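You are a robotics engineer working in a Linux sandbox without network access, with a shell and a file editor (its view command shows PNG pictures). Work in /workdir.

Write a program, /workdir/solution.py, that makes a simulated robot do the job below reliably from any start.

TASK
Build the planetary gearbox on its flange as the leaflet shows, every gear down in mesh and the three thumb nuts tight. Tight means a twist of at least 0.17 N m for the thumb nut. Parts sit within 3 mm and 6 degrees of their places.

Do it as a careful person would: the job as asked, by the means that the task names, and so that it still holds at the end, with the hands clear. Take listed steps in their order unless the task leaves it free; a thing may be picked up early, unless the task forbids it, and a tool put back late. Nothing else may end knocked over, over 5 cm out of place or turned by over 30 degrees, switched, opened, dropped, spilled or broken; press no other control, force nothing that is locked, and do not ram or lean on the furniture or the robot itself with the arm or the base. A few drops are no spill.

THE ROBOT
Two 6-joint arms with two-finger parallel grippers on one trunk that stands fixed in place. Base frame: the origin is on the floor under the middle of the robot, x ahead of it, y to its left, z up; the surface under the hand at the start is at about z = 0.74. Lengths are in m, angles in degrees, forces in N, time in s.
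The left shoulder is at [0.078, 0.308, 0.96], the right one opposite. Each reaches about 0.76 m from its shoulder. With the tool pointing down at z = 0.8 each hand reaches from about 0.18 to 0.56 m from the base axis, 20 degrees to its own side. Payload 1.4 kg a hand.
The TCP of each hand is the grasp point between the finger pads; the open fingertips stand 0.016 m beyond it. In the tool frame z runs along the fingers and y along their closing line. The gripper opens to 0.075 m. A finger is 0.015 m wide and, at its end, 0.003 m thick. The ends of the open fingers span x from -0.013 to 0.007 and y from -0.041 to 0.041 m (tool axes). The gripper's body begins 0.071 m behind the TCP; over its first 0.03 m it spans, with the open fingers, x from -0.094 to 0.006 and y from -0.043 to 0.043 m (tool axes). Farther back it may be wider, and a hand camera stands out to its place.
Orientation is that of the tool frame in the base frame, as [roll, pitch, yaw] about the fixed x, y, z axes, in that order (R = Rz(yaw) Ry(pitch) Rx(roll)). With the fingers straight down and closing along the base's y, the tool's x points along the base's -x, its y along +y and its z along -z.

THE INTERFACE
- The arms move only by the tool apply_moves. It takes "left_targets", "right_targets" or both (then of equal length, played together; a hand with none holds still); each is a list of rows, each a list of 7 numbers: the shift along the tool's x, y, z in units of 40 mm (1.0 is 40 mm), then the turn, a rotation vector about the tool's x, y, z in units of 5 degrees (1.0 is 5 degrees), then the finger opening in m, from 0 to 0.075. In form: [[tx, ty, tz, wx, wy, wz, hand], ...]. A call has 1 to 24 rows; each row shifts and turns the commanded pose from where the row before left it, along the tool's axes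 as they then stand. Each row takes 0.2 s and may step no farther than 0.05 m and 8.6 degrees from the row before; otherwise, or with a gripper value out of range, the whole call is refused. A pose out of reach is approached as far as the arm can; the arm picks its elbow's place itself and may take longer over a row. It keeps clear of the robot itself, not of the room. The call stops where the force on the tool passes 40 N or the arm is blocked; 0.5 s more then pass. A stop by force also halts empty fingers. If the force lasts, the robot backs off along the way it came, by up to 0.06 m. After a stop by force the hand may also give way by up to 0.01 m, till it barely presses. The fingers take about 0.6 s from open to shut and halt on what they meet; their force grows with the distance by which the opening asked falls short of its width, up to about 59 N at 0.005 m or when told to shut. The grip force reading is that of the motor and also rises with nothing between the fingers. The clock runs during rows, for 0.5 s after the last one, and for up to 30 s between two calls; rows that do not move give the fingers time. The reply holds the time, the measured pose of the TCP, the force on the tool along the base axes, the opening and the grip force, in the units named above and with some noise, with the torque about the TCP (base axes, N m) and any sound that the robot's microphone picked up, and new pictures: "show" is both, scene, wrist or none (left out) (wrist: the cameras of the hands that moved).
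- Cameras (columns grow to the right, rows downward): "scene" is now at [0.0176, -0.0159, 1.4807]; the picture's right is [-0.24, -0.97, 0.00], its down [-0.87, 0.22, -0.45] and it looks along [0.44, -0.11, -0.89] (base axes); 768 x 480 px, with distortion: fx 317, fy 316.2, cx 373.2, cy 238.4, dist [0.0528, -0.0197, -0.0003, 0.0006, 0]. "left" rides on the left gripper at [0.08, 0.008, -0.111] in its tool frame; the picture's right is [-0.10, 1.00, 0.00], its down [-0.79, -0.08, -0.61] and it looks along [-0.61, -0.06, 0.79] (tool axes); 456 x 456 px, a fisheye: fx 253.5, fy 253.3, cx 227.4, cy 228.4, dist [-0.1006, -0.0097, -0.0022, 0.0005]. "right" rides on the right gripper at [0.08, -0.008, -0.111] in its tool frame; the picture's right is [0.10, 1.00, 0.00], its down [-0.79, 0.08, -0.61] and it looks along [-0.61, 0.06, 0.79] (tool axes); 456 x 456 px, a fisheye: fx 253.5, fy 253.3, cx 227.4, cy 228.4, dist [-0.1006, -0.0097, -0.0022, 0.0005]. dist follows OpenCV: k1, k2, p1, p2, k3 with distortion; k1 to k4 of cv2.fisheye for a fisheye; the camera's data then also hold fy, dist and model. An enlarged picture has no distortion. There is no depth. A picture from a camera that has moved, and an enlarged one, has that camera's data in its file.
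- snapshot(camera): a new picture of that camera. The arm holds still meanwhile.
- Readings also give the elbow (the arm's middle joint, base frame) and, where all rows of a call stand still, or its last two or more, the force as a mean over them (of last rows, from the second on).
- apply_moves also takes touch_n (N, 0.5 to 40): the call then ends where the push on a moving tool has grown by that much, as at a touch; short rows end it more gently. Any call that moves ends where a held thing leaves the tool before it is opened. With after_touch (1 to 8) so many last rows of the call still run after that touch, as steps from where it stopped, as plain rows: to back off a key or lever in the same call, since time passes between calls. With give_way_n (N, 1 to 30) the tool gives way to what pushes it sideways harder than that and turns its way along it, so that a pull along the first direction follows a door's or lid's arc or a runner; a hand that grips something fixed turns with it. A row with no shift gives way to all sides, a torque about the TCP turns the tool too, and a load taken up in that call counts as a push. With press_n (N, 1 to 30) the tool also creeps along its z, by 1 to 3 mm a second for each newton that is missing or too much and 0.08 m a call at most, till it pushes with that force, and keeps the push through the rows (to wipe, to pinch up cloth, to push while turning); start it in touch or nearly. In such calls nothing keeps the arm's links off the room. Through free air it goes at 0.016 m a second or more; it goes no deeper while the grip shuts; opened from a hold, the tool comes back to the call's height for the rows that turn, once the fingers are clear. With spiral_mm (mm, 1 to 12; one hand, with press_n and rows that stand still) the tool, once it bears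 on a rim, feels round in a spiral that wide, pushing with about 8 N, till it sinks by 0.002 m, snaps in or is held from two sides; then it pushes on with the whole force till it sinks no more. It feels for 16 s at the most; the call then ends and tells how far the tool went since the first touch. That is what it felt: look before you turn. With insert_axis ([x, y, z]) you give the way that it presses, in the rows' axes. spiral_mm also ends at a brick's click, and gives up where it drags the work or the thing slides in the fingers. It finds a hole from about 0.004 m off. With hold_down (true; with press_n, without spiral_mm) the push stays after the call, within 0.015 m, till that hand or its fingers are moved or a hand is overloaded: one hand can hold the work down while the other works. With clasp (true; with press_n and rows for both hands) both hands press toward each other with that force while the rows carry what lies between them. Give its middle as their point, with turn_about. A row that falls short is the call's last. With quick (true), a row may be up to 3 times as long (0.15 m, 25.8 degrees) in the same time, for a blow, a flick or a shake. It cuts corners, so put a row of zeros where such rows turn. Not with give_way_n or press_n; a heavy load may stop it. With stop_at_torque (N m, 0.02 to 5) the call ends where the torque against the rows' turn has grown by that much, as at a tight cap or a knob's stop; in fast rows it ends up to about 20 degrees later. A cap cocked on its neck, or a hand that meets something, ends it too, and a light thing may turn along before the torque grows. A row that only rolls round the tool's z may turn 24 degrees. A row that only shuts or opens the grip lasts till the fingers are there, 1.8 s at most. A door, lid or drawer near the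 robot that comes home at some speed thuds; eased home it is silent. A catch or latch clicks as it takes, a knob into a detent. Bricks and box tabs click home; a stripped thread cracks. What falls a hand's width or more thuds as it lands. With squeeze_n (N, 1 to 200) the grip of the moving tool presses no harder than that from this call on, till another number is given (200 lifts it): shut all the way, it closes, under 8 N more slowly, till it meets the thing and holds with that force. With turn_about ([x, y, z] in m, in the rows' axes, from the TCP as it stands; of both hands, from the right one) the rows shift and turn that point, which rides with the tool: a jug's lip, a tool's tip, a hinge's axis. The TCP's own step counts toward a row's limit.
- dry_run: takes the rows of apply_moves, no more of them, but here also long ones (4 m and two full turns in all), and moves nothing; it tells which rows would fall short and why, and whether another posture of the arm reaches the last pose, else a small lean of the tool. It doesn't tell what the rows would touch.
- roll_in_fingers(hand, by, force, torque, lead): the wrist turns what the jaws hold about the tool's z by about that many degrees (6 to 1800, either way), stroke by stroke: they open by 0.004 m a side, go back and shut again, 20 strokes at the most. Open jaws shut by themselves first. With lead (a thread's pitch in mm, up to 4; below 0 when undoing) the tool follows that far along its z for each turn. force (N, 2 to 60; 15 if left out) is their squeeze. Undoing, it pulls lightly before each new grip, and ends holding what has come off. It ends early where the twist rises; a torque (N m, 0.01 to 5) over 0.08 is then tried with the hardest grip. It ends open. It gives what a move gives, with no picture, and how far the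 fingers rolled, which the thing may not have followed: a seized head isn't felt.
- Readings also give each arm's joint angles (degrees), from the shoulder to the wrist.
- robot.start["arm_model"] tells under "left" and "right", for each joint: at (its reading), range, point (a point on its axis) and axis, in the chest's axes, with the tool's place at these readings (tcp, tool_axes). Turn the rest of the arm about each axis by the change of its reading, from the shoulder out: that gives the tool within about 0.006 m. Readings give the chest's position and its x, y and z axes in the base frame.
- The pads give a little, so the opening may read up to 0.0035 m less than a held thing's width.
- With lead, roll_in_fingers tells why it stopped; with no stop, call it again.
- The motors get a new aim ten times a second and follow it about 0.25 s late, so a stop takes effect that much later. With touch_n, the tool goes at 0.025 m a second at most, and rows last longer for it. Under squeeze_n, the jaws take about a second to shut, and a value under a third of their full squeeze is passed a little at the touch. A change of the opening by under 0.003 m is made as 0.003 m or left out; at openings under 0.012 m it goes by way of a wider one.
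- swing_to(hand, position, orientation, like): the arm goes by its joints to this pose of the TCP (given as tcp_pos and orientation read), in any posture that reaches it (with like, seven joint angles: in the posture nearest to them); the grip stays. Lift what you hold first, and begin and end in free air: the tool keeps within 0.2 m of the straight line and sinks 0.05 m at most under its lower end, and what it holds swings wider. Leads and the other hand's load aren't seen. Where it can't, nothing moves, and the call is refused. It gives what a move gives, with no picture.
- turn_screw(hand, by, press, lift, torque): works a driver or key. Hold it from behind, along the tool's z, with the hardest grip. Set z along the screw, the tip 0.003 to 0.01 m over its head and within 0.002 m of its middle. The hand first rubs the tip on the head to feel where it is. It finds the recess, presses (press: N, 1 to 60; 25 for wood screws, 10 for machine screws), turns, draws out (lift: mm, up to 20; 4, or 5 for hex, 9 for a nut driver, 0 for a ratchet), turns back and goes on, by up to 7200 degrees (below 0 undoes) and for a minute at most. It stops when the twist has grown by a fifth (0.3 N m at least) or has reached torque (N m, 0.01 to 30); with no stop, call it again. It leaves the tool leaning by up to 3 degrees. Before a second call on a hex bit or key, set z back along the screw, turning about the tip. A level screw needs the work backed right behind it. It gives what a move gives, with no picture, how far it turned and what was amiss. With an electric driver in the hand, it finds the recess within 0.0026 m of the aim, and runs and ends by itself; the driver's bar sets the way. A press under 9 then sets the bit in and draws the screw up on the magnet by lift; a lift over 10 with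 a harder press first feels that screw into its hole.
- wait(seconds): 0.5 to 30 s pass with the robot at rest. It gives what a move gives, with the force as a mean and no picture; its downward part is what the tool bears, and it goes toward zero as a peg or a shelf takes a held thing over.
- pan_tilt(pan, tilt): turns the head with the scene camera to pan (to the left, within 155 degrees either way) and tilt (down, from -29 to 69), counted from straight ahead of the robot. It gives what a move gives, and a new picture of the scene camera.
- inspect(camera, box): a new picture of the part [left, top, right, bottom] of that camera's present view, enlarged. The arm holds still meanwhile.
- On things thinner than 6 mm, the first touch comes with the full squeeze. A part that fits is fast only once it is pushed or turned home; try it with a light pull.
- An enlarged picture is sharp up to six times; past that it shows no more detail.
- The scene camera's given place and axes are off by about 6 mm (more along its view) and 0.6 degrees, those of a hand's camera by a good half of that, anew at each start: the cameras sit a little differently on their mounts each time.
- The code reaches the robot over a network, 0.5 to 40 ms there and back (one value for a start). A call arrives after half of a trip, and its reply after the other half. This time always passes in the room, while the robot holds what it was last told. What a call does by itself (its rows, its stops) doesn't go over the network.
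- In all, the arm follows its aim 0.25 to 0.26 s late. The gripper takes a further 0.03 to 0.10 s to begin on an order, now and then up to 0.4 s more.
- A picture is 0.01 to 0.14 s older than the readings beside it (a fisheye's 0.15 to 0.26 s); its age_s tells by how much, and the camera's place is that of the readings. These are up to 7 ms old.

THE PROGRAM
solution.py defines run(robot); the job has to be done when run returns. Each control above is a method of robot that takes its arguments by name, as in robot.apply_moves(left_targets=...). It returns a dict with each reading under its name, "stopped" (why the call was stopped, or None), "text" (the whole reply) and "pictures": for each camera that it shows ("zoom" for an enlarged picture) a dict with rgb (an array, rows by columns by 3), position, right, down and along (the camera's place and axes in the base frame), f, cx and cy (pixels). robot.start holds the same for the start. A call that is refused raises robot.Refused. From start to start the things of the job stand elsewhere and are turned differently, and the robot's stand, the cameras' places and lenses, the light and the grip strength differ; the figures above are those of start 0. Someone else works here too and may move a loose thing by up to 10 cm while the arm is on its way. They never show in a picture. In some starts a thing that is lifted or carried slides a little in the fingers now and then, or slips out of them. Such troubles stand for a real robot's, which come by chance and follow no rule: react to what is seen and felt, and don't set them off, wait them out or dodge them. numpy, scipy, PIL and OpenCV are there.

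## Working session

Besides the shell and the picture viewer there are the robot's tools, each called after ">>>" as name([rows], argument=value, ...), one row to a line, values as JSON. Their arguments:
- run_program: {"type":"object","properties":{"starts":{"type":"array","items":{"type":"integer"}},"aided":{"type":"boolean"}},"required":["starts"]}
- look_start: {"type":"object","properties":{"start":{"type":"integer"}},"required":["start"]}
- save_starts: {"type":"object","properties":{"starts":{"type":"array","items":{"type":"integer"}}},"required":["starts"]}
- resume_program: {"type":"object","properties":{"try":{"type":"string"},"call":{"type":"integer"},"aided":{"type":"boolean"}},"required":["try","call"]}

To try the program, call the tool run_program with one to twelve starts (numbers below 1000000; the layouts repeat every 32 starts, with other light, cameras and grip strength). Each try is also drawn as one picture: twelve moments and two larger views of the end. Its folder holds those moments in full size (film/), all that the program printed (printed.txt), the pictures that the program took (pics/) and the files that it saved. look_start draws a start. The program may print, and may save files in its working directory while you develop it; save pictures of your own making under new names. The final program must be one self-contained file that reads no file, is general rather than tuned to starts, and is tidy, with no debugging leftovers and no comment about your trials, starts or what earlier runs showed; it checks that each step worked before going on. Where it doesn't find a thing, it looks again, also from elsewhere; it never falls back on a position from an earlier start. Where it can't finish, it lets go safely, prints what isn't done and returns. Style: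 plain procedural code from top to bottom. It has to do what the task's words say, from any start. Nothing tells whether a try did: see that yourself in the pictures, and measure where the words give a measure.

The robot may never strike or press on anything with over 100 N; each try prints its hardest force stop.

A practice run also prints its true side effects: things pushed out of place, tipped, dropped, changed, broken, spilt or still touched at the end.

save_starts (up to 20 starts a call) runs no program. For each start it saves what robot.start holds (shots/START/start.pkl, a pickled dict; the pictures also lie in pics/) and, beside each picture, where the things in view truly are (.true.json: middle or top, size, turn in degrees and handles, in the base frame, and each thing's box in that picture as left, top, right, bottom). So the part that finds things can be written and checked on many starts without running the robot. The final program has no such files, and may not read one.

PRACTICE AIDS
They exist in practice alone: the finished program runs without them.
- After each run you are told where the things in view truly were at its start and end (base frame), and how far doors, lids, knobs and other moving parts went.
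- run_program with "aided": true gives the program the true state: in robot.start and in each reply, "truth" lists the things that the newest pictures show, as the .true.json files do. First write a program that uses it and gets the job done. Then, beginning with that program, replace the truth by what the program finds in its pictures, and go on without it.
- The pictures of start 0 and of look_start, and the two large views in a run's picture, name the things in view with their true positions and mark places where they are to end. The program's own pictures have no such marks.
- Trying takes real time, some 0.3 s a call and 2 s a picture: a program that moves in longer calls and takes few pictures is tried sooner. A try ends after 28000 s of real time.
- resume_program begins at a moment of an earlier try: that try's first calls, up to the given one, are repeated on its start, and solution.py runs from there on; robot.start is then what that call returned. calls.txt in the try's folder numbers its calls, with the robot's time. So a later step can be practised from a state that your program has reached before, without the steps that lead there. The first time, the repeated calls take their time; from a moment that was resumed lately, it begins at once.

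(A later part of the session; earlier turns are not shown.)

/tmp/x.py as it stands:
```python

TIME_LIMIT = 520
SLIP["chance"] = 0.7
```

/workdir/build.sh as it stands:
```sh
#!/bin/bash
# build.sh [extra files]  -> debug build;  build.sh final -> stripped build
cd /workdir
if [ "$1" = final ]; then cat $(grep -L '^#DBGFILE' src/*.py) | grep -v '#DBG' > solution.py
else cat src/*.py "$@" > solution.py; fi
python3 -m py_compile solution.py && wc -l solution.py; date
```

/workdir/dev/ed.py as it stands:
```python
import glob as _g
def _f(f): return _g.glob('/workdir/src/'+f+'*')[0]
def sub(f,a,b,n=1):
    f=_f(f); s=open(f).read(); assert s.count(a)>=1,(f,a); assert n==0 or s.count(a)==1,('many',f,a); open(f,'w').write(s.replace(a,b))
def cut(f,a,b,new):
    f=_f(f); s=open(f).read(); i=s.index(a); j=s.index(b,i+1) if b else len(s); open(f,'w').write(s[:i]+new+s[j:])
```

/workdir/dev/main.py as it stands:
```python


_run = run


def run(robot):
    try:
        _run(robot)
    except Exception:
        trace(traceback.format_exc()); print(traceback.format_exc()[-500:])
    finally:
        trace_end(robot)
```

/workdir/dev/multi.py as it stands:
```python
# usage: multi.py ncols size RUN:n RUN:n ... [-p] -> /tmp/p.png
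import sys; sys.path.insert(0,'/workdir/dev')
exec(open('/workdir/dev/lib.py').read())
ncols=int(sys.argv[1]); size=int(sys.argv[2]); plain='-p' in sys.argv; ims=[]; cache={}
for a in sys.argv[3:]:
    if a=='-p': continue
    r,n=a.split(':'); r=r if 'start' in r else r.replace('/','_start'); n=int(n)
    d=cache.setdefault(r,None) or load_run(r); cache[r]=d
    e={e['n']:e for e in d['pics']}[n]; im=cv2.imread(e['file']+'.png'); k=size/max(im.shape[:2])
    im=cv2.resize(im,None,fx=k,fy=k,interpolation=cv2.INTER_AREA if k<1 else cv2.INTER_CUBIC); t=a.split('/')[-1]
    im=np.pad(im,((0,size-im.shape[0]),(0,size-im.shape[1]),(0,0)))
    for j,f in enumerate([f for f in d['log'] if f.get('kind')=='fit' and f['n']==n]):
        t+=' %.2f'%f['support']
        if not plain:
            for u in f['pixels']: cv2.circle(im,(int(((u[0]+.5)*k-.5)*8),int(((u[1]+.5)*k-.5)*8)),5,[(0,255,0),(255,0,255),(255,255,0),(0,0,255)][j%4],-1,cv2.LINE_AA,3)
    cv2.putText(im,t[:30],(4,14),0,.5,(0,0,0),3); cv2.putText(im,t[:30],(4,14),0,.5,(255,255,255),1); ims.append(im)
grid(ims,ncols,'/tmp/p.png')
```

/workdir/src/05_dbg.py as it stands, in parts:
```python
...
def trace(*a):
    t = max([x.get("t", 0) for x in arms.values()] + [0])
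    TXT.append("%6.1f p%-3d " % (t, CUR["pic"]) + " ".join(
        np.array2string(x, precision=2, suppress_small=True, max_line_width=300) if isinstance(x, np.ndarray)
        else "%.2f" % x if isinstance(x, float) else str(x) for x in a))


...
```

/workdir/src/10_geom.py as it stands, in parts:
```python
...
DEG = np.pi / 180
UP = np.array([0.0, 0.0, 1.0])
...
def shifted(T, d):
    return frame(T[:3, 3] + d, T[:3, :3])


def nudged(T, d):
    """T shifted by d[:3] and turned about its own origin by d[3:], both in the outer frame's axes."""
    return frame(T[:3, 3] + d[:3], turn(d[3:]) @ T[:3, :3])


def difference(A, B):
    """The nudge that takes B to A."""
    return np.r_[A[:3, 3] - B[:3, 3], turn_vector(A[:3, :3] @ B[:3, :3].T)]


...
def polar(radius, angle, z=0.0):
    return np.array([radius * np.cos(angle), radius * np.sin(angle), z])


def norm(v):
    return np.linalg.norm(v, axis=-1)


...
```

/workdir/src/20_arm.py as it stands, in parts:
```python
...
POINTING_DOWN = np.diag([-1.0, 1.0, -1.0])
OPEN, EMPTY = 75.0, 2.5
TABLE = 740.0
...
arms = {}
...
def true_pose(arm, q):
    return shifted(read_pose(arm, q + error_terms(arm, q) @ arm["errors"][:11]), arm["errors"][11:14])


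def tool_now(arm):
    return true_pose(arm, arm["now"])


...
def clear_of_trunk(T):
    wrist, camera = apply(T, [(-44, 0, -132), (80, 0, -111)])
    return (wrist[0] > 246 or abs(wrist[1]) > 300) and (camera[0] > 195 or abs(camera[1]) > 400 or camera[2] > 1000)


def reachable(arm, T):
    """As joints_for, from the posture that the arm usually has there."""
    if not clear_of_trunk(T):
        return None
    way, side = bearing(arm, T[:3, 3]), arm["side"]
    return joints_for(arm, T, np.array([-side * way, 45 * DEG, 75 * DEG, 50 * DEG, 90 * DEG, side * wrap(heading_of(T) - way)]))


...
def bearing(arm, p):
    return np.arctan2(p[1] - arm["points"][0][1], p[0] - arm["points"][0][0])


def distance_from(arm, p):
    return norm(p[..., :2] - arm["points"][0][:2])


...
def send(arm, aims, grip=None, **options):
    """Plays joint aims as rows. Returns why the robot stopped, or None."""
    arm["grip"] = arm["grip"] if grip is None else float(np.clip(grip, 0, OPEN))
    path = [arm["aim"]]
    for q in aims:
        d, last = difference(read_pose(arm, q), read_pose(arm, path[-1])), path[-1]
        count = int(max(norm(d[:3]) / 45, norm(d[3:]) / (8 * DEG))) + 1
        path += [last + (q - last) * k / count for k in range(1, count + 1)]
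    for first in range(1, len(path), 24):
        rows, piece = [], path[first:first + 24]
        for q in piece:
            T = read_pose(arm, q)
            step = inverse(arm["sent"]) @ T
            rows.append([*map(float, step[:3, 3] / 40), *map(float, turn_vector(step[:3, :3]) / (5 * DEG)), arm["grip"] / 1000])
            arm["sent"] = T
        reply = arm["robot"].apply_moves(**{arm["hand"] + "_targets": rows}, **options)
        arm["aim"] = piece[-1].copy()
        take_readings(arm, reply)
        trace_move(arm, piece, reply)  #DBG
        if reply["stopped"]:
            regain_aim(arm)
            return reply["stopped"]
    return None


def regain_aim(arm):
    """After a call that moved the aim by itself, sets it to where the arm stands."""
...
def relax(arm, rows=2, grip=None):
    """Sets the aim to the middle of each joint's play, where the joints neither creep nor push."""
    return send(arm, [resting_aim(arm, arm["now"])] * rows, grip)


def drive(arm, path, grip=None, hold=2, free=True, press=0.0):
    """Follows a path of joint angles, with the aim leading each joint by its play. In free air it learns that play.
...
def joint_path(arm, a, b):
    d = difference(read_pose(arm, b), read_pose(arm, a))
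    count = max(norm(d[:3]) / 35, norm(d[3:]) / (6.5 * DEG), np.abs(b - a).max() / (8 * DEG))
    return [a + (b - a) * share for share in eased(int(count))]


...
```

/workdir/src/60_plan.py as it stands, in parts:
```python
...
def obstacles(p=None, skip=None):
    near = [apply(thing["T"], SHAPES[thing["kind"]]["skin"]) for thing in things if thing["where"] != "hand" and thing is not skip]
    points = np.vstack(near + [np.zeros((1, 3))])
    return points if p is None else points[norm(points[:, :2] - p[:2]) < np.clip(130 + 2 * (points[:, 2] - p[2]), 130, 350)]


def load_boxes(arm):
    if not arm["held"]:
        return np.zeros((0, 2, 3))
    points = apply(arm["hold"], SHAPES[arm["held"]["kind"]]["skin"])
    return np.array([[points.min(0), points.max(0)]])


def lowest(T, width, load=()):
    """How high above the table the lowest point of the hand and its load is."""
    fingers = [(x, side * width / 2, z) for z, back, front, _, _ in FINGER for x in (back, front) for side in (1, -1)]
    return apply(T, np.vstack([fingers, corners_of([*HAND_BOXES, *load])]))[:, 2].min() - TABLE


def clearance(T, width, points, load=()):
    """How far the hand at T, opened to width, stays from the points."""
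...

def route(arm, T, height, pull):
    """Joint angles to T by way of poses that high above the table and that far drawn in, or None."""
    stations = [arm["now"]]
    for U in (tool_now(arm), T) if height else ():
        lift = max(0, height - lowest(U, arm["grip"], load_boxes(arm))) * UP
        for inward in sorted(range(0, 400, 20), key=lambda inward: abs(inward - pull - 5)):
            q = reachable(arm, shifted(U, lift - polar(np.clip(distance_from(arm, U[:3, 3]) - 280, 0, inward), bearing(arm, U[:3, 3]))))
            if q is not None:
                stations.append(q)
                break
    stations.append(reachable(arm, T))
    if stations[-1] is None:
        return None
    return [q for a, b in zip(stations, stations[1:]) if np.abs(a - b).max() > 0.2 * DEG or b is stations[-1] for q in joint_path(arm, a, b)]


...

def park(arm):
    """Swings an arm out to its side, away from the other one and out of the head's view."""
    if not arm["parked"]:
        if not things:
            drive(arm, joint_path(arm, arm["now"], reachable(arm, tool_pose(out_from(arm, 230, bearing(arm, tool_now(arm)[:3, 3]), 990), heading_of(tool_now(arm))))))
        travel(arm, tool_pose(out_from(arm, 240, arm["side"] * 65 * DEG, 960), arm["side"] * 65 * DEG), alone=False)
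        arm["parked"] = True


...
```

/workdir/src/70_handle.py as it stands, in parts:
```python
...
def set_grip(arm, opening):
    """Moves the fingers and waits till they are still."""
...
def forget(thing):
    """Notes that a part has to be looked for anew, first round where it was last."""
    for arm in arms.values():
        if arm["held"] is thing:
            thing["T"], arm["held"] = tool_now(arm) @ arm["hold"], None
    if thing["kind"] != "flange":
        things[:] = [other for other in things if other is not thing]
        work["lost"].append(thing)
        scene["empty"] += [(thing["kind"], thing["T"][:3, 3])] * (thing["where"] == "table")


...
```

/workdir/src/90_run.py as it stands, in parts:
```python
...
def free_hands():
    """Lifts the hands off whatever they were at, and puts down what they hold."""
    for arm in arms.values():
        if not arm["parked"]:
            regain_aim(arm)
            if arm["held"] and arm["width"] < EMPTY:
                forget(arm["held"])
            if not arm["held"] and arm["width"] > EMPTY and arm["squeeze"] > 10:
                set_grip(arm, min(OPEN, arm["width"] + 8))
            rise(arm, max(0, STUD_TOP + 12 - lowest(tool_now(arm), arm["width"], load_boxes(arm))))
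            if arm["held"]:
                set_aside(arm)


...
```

View /workdir/runs/024_start32/film.png

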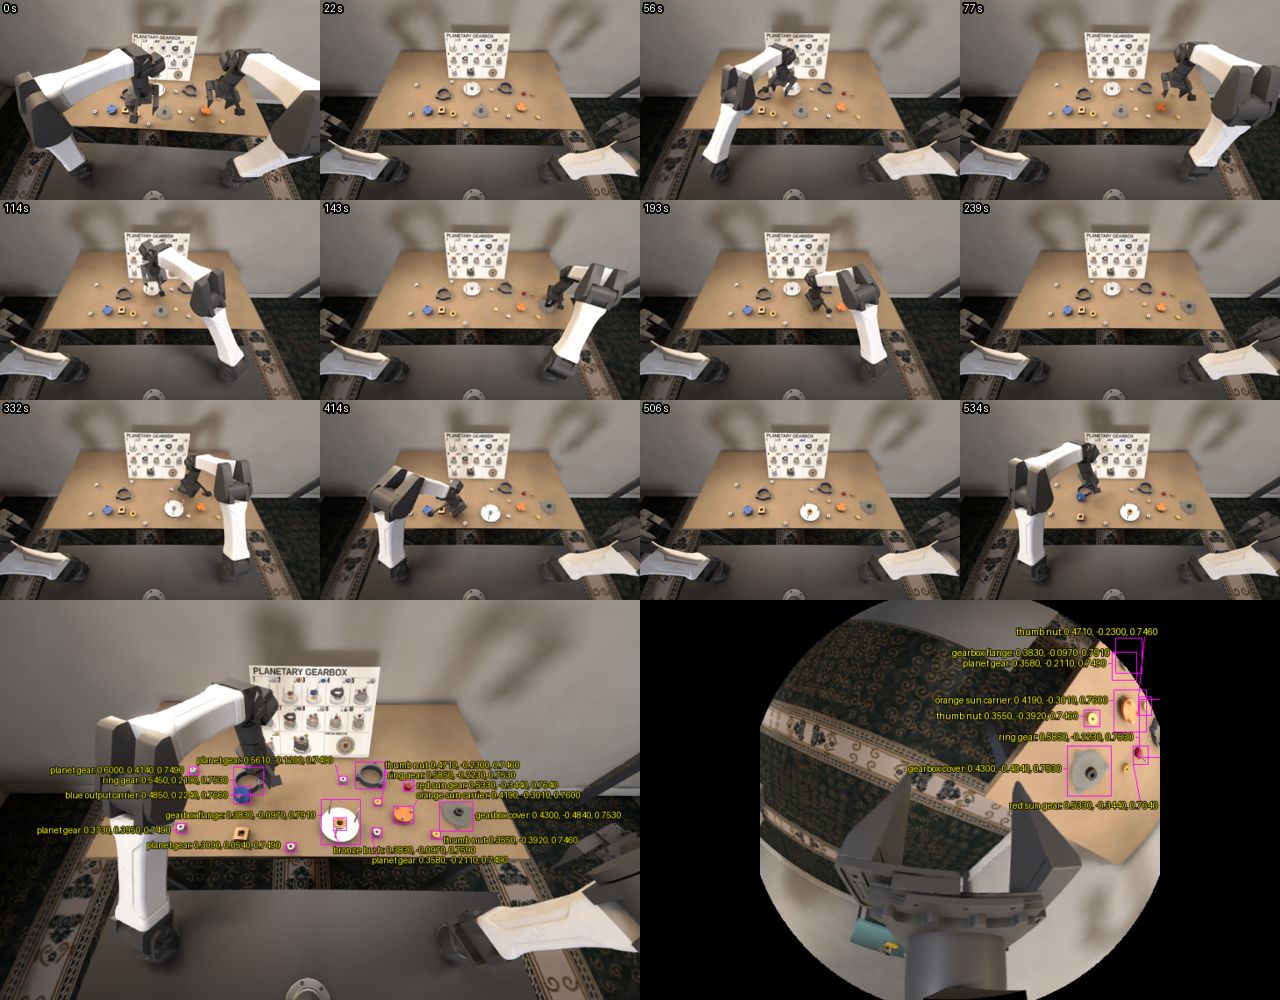

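```bash
cd /workdir && sed -n '/^ 3[5-9][0-9]\./,/^ 44[0-9]\./p' runs/024_start32/log.txt | grep -v pull | cut -c1-190 | tail -42; python3 dev/multi.py 4 330 024/32:68 024/32:69 024/32:70 024/32:71 024/32:72 024/32:73 024/32:45 024/32:76 -p
```

```text
 350.2 p64     travel right 0 0 spare 2.86 rows 15 [ 161.33 -517.51  960.  ]
 356.0 p64     travel left 135 0 spare 2.00 rows 22 [ 355.99 -102.69  869.86]
 365.0 p65  locate left flange sup 0.87 miss [ 1.12 -1.74  3.35 -0.42  0.27  0.18] surprise 3.11 radius 16.33
 365.0 p65     left [-0.05 -0.25  1.85 -0.26  0.2   0.  ] T [ 408.49 -119.33] -74.47
 374.5 p65     settled 2 [ 0.42 -0.6   1.38  0.03  0.13  0.19]
 376.1 p65  grip flange width 4.50 squeeze 59.50 [-0.58  0.52 -1.26 -0.21  0.09 -0.19]
 385.1 p66  drawn 0.81 [375.34 -96.63 742.85] tilt 0.90
 393.3 p67  locate left flange sup 0.83 miss [ 1.09  1.81  2.1  -0.34  0.15  0.03] surprise 1.73 radius 29.61
 393.3 p67     left [ 0.02 -0.17  1.4  -0.24  0.12  0.01] T [376.4  -94.69] -78.15
 393.3 p67  CHECKPOINT 301 built 0
 394.5 p67     travel left 135 0 spare 13.30 rows 14 [369.83 141.31 808.6 ]
 399.4 p68  locate left bush sup 0.89 miss [-1.41 -1.6  -1.31  0.05  0.16 -0.  ] surprise 0.64 radius 14.37
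 399.4 p68     left [-0.12 -0.03 -0.77  0.02  0.1  -0.01] T [369.73 140.03] 0.02
 399.4 p68  FACE bush [0.8895671838813987, 0.509657701677128] [0]
 400.8 p68     travel left 0 0 spare 12.21 rows 8 [366.47 139.75 808.27]
 404.5 p69  locate left bush sup 0.92 miss [ 0.12 -0.37  0.62  0.09 -0.04 -0.  ] surprise 0.77 radius 8.00
 404.5 p69     left [ 0.13 -0.2  -0.46  0.08  0.04 -0.02] T [369.7  139.97] 0.06
 404.5 p69  FACE bush [0.9199090992217573, 0.4886105165581895] [0]
 404.5 p69  SHIFT bush left [369.7  139.97] to [344.  16.] lean 10.00 tilt 0.00 to 0.00
 405.7 p69     travel left 0 0 spare 2.00 rows 11 [367.82 142.65 785.27]
 410.0 p70  locate left bush sup 0.87 miss [-0.17 -0.78  0.23 -0.09  0.    0.  ] surprise 0.88 radius 8.00
 410.0 p70     left [-0.09 -0.47 -0.38 -0.01  0.08 -0.05] T [369.6  139.87] 0.07
 410.0 p70  FACE bush [0.8668774020999109, 0.5559724124015746] [0]
 414.5 p70     settled 0 [-0.2  -1.41  0.48 -0.06  0.04  0.07]
 416.0 p70  grip bush width 36.50 squeeze 59.10 [-0.07  1.11 -0.45  0.04 -0.01 -0.1 ]
 419.1 p71  hold bush sup 0.82 change [-0.08 -0.05  0.08  0.26  0.44  0.  ] tilt 0.95
 419.9 p71     travel left 75 0 spare 2.28 rows 11 [341.48  19.61 785.32]
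 424.2 p72  hold bush sup 0.84 change [-0.11  0.17  0.15  0.21  0.23 -0.  ] tilt 0.88
 424.2 p72  SLIPPED bush [343.6  10.5 782.1] w 0.00
 427.9 p72  STOP/SOUND left the held thing left the tool []
 428.6 p72  PRINT Setback: the bush slipped out of the fingers
 428.6 p72  SETBACK the bush slipped out of the fingers ['run', 'do_next_piece', 'do_next_piece', 'build_next', 'shift_thing', 'put_down', 'lower', 'check_grip', 'lose']
 434.5 p72     travel left 0 0 spare 32.28 rows 8 [371.78 -11.73 900.  ]
 438.2 p73  locate left flange sup 0.87 miss [-0.68  0.9   0.27 -0.09  0.13 -0.32] surprise 0.34 radius 13.10
 438.2 p73     left [-0.06  0.01  0.15 -0.07  0.1   0.  ] T [376.06 -94.06] -78.43
 438.2 p74  HUNT bush [343.49  16.54] top 20 sup 0.91 [341.91  20.55 736.63] tilt 2.21
 438.2 p75  find bush 0.90 [-0.14  0.56  0.68  1.66  0.48 -0.  ] tilt 0.48
 438.2 p75  FOUND bush table [341.83  21.1  737.23] tilt 0.44
 439.8 p75     travel left 0 0 spare 46.31 rows 18 [161.33 517.51 960.  ]
 447.4 p82  survey cover 0 [0.85]
```

View /tmp/p.png

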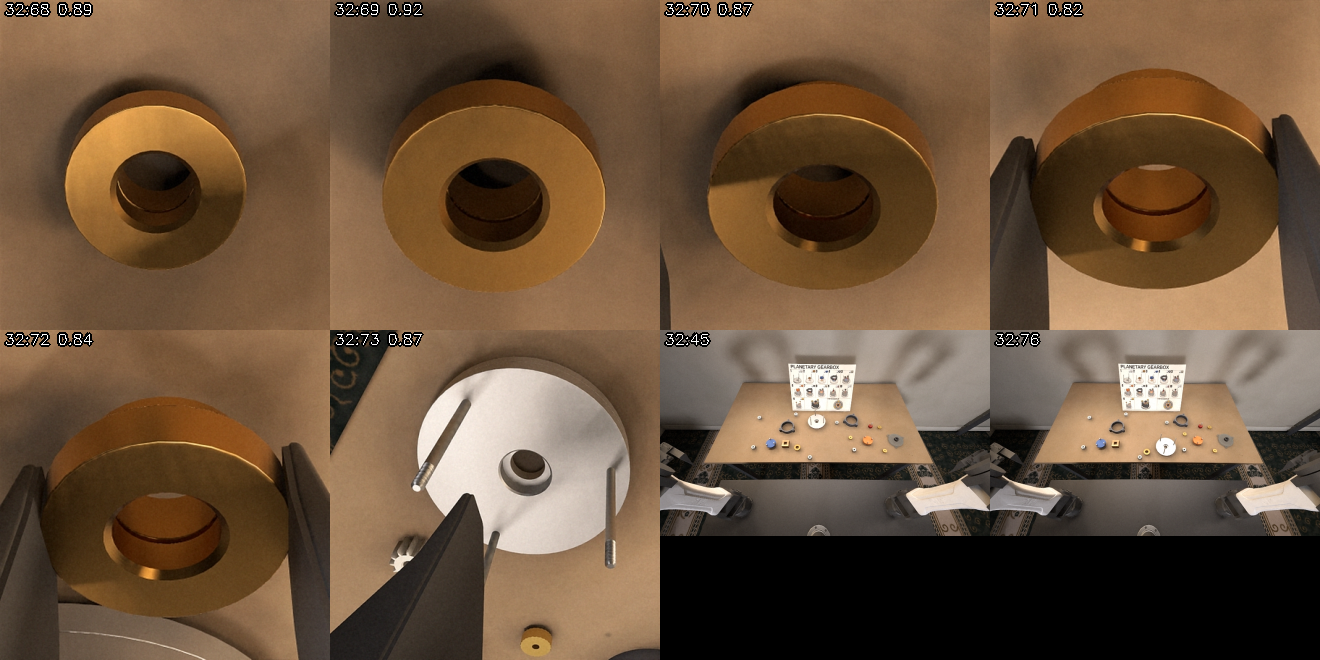

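```bash
cd /workdir && cat > dev/l.sh <<'EOF'
#!/bin/bash
# l.sh RUN START... : short log
r=$1; shift
for s in "$@"; do echo == $s; grep -E "${P:-BUILD|SHIFT|FIT|SEATED|stuck [3-9]|SPOT|DRAW|SCREW|SETBACK|SURVEY|HUNT|FOUND|Error|SLIPPED|STOP}" /workdir/runs/${r}_start$s/log.txt | grep -vE 'held thing left|SURVEY True missing \{\} lying \[\]|time limit' | sed -E "s/\['run', ('do_next_piece', )+/[/; s/'//g; s/ +/ /g; s/([0-9]\.[0-9])[0-9]([] ])/\1\2/g; s/sup 0\.([0-9])/sup .\1/" | cut -c1-${W:-150}; done
EOF
sed -i 's| s/(\[0-9\]\\.\[0-9\])\[0-9\](\[\] \])/\\1\\2/g; s/sup 0\\.(\[0-9\])/sup .\\1/| s/([0-9]{2})\\.[0-9]*/\\1/g|' dev/l.sh; chmod +x dev/l.sh; dev/l.sh 024 34 36
```

```text
== 34
 21 p7 SURVEY True missing {} lying [(blue, 44)]
 114 p23 SPOT [350 60 740]
 119 p24 SHIFT cover right [303 67 ] to [ 344 -404] lean 10 tilt 0.00 to 0.00
 155 p28 DRAW left [503 26] to [350 60] lean 10
 232 p36 BUILD 0 bush left [395 347] lean 0.00 twist 2.05
 290 p46 lower left 2.67 stuck 3 [ 0.64 0.08 0.51 -0.02 -0.8 ] F [ 5.16 -4.14 1.02]
 297 p46 lower left 2.16 stuck 4 [-0.1 -1.62 0.17 -0.61 -1.16] F [ 5.78 -3.65 1.27]
 297 p46 FIT bush left 2.16 of 9.60
 304 p47 SEATED bush sup 0.93 [-0.45 0.09 0.83 0.37 0.92 -0.01]
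 313 p48 SHIFT blue left [330 188] to [358 394] lean 40 tilt 45 to 0.00
 355 p53 BUILD 1 blue left [357 394] lean 0.00 twist 5.34
 369 p55 SLIPPED blue [362 390 827] w 0.00
 373 p55 SETBACK the arm was stopped on its way [build_next, fit_in, travel]
 381 p56 HUNT blue [359 393] top 20 sup 0.87 [356 393 739] tilt 0.78
 381 p57 FOUND blue table [356 393 740] tilt 0.33
 395 p65 BUILD 1 blue left [355 393 ] lean 0.00 twist 5.46
 434 p73 FIT blue left -0.20 of 22
 442 p74 SEATED blue sup 0.90 [-0.36 0.17 0.84 0.14 0.46 -0.07]
 448 p75 BUILD 2 ring left [520 183] lean 8.00 twist 12
 463 p77 SLIPPED ring [495 171 913] w 0.00
 468 p77 SETBACK the arm was stopped on its way [build_next, fit_in, travel]
 476 p78 HUNT ring [520 183] top 20 sup 0.90 [510 185 739 ] tilt 0.27
 476 p79 FOUND ring table [509 186 739] tilt 0.26
 494 p87 BUILD 2 ring left [509 184] lean 8.00 twist 12
 507 p89 SLIPPED ring [353 58 921] w 0.00
 513 p89 SETBACK the arm was stopped on its way [build_next, fit_in, travel]
 520 p91 HUNT ring [368 78] top 103 sup 0.57 [426 114 756] tilt 7.31
 556 p93 HUNT ring [368 78] top 103 sup 0.55 [386 102 858] tilt 86
 604 p101 BUILD 2 ring left [433 120] lean 0.00 twist 2.90
 665 p111 FIT ring left 0.60 of 83
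 672 p112 SEATED ring sup 0.89 [-0.08 0.21 0.52 0.08 -0.04 -0.03]
== 36
 115 p23 SPOT [340 70 740]
 120 p24 SHIFT cover right [303 24] to [ 330 -432] lean 0.00 tilt 0.00 to 0.00
 152 p28 DRAW left [476 48] to [340 70] lean 10
 214 p35 SHIFT ring left [461 203] to [484 226] lean 10 tilt 0.00 to 0.00
 229 p37 SLIPPED ring [482 269 791] w 0.00
 233 p37 SETBACK the ring slipped out of the fingers [prepare_work_spot, shift_thing, put_down, check_hold, check_grip, lose]
 242 p38 HUNT ring [484 228] top 20 sup 0.88 [483 228 738] tilt 0.16
 242 p39 FOUND ring table [483 228 739] tilt 0.28
 260 p47 SHIFT bush left [322 180 ] to [470 352] lean 20 tilt 0.00 to 0.00
 285 p50 SLIPPED bush [461 350 769] w 36
 290 p50 SETBACK the hand was stopped on its way down [prepare_work_spot, shift_thing, put_down, lower]
 297 p50 SETBACK the bush slipped out of the fingers [free_hands, set_aside, check_hold, check_grip, lose]
 305 p51 HUNT bush [474 353] top 20 sup 0.85 [469 346 737] tilt 0.70
 305 p52 FOUND bush table [469 346 737] tilt 1.83
 311 p59 DRAW right [360 112] to [340 70] lean 10
 373 p63 BUILD 0 bush left [470 345] lean 0.00 twist 9.10
 387 p65 SLIPPED bush [465 346 810] w 0.00
 392 p65 SETBACK the arm was stopped on its way [build_next, fit_in, travel]
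 401 p66 HUNT bush [472 344] top 20 sup 0.87 [467 345 737] tilt 0.64
 401 p67 FOUND bush table [466 345 737] tilt 1.72
 417 p75 BUILD 0 bush left [467 344] lean 0.00 twist 9.17
 430 p77 SLIPPED bush [451 263 905] w 0.00
 436 p77 SETBACK the arm was stopped on its way [build_next, fit_in, travel]
 443 p78 HUNT bush [455 261] top 20 sup 0.46 [460 328 750] tilt 24
 452 p79 HUNT bush [455 261] top 20 sup 0.90 [460 339 737] tilt 0.90
 452 p80 FOUND bush table [459 338 738] tilt 0.52
 468 p88 BUILD 0 bush left [458 338] lean 0.00 twist 9.15
 484 p90 SLIPPED bush [457 338 808 ] w 0.00
 488 p90 SETBACK the arm was stopped on its way [build_next, fit_in, travel]
 497 p91 HUNT bush [461 338] top 20 sup 0.86 [453 344 737 ] tilt 0.57
 497 p92 FOUND bush table [453 345 737] tilt 0.62
 513 p100 BUILD 0 bush left [453 344] lean 0.00 twist 9.15
 527 p102 SLIPPED bush [339 86 904] w 0.00
 534 p102 SETBACK the arm was stopped on its way [build_next, fit_in, travel]
```

```bash
cd /workdir && cat > /tmp/e.py <<'EOF'
exec(open('/workdir/dev/ed.py').read())
sub('20','OPEN, EMPTY = 75.0, 2.5','OPEN, EMPTY = 75.0, 6.0')
sub('90','''            if not arm["held"] and arm["width"] > EMPTY and arm["squeeze"] > 10:
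                set_grip(arm, min(OPEN, arm["width"] + 8))
''','''            if not arm["held"] and arm["grip"] == 0:
                # Even shut fingers have room for a stud between them, and would lift the flange by it.
                set_grip(arm, np.clip(arm["width"] + 8, 14, OPEN))
''')
sub('20','''        if reply["stopped"]:
            regain_aim(arm)
''','''        reached = min(range(first, first + len(piece)), key=lambda row: norm(path[row] - arm["q"])) if reply["stopped"] else len(path) + 1
        arm["a moment ago"] = path[np.clip(reached - 2, 0, len(path) - 1)]
        if reply["stopped"]:
            regain_aim(arm)
''')
sub('70','''            thing["T"], arm["held"] = tool_now(arm) @ arm["hold"], None
''','''            thing["T"], arm["held"] = true_pose(arm, arm["a moment ago"]) @ arm["hold"], None
''')
cut('60','def route(','def park(','''def route(arm, T, height, pull, climb):
    """Joint angles to T by way of poses that high above the table and that far drawn in, or None. It climbs to T from that far off."""
    here, stations = tool_now(arm), [arm["now"]]
    way = difference(T, here) * [1, 1, 0, 1, 1, 1]
    ahead = [nudged(here, way * (1 - climb / norm(way[:2])))] if 0 < climb < norm(way[:2]) else []
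    for U in [here, *ahead, T] if height else ():
        lift = max(0, height - lowest(U, arm["grip"], load_boxes(arm))) * UP
        for inward in sorted(range(0, 400, 20), key=lambda inward: abs(inward - pull - 5)):
            q = reachable(arm, shifted(U, lift - polar(np.clip(distance_from(arm, U[:3, 3]) - 280, 0, inward), bearing(arm, U[:3, 3]))))
            if q is not None:
                stations.append(q)
                break
    stations.append(reachable(arm, T))
    if stations[-1] is None:
        return None
    return [q for a, b in zip(stations, stations[1:]) if np.abs(a - b).max() > 0.2 * DEG or b is stations[-1] for q in joint_path(arm, a, b)]


def travel(arm, T, grip=None, alone=True):
    """Takes the hand to T by the lowest way that keeps clear of everything, with the other arm parked."""
    for other in arms.values():
        if alone and other is not arm:
            park(other)
    regain_aim(arm)
    points, load = obstacles(), load_boxes(arm)
    width = arm["width"] if grip is None else grip
    room_at = lambda U: min(clearance(U, width, points, load), lowest(U, width, load))
    wanted, best = min(14, room_at(tool_now(arm)) - 2, room_at(T) - 2), (-99, None)
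    low_ways = [(height, 0, climb) for height in (50, 70) for climb in (140, 190, 240)] if arm["held"] and lowest(T, width, load) > 90 else []
    for height, pull, climb in low_ways + [(0, 0, 0), (75, 0, 0), (135, 0, 0), (135, 80, 0), (160, 200, 0)]:
        path = route(arm, T, height, pull, climb)
        if path is None:
            raise RuntimeError("a pose is out of reach")
        poses = [true_pose(arm, (a + b) / 2) for a, b in zip(path, path[1:])] + [true_pose(arm, q) for q in path]
        away = np.array([min(norm(U[:3, 3] - T[:3, 3]), norm(U[:3, 3] - tool_now(arm)[:3, 3])) for U in poses])
        spare = (np.array([room_at(U) - 3 * (not clear_of_trunk(U)) for U in poses]) - np.minimum(wanted + 0.3 * away, 20)).min()
        best = max(best, (spare, path), key=lambda option: option[0])
        if spare >= 0:
            break
    trace("   travel", arm["hand"], height, pull, climb, "spare", float(best[0]), "rows", len(best[1]), T[:3, 3])  #DBG
    arm["parked"] = False
    if drive(arm, best[1], grip):
        raise RuntimeError("the arm was stopped on its way")
    relax(arm)


''')
EOF
python3 /tmp/e.py; grep -h -A3 ' hold ' runs/023_start[0-5]/log.txt | grep travel | awk '{print $5,$6}' | sort | uniq -c
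```

```text
      2 0 0
     77 135 0
     31 75 0
      1 arm was
```

```bash
cd /workdir && grep -h 'FACE ring' runs/024_*/log.txt | cut -c1-100; printf '\nTIME_LIMIT = 2600\nSLIP["chance"] = 0.42\n' > /tmp/x.py; ./build.sh dev/slip.py /tmp/x.py dev/main.py
```

```text
 448.3 p75  FACE ring [0.9094206873635922, 0.806053928284241] [0]
 452.3 p76  FACE ring [0.9226897876505388, 0.8253246723647065] [0]
 494.9 p87  FACE ring [0.9066459392697072, 0.8116966557682269] [0]
 498.8 p88  FACE ring [0.9250100355637103, 0.8251433280555373] [0]
 604.4 p101 FACE ring [0.9086247538384165, 0.8023190869465502] [0]
 609.5 p102 FACE ring [0.926880722736879, 0.828957419672217] [0]
 214.7 p35  FACE ring [0.910581301674237, 0.8082563589094531] [0]
 218.5 p36  FACE ring [0.91071761067667, 0.824081819328108] [0]
2488 solution.py
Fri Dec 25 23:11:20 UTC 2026
```

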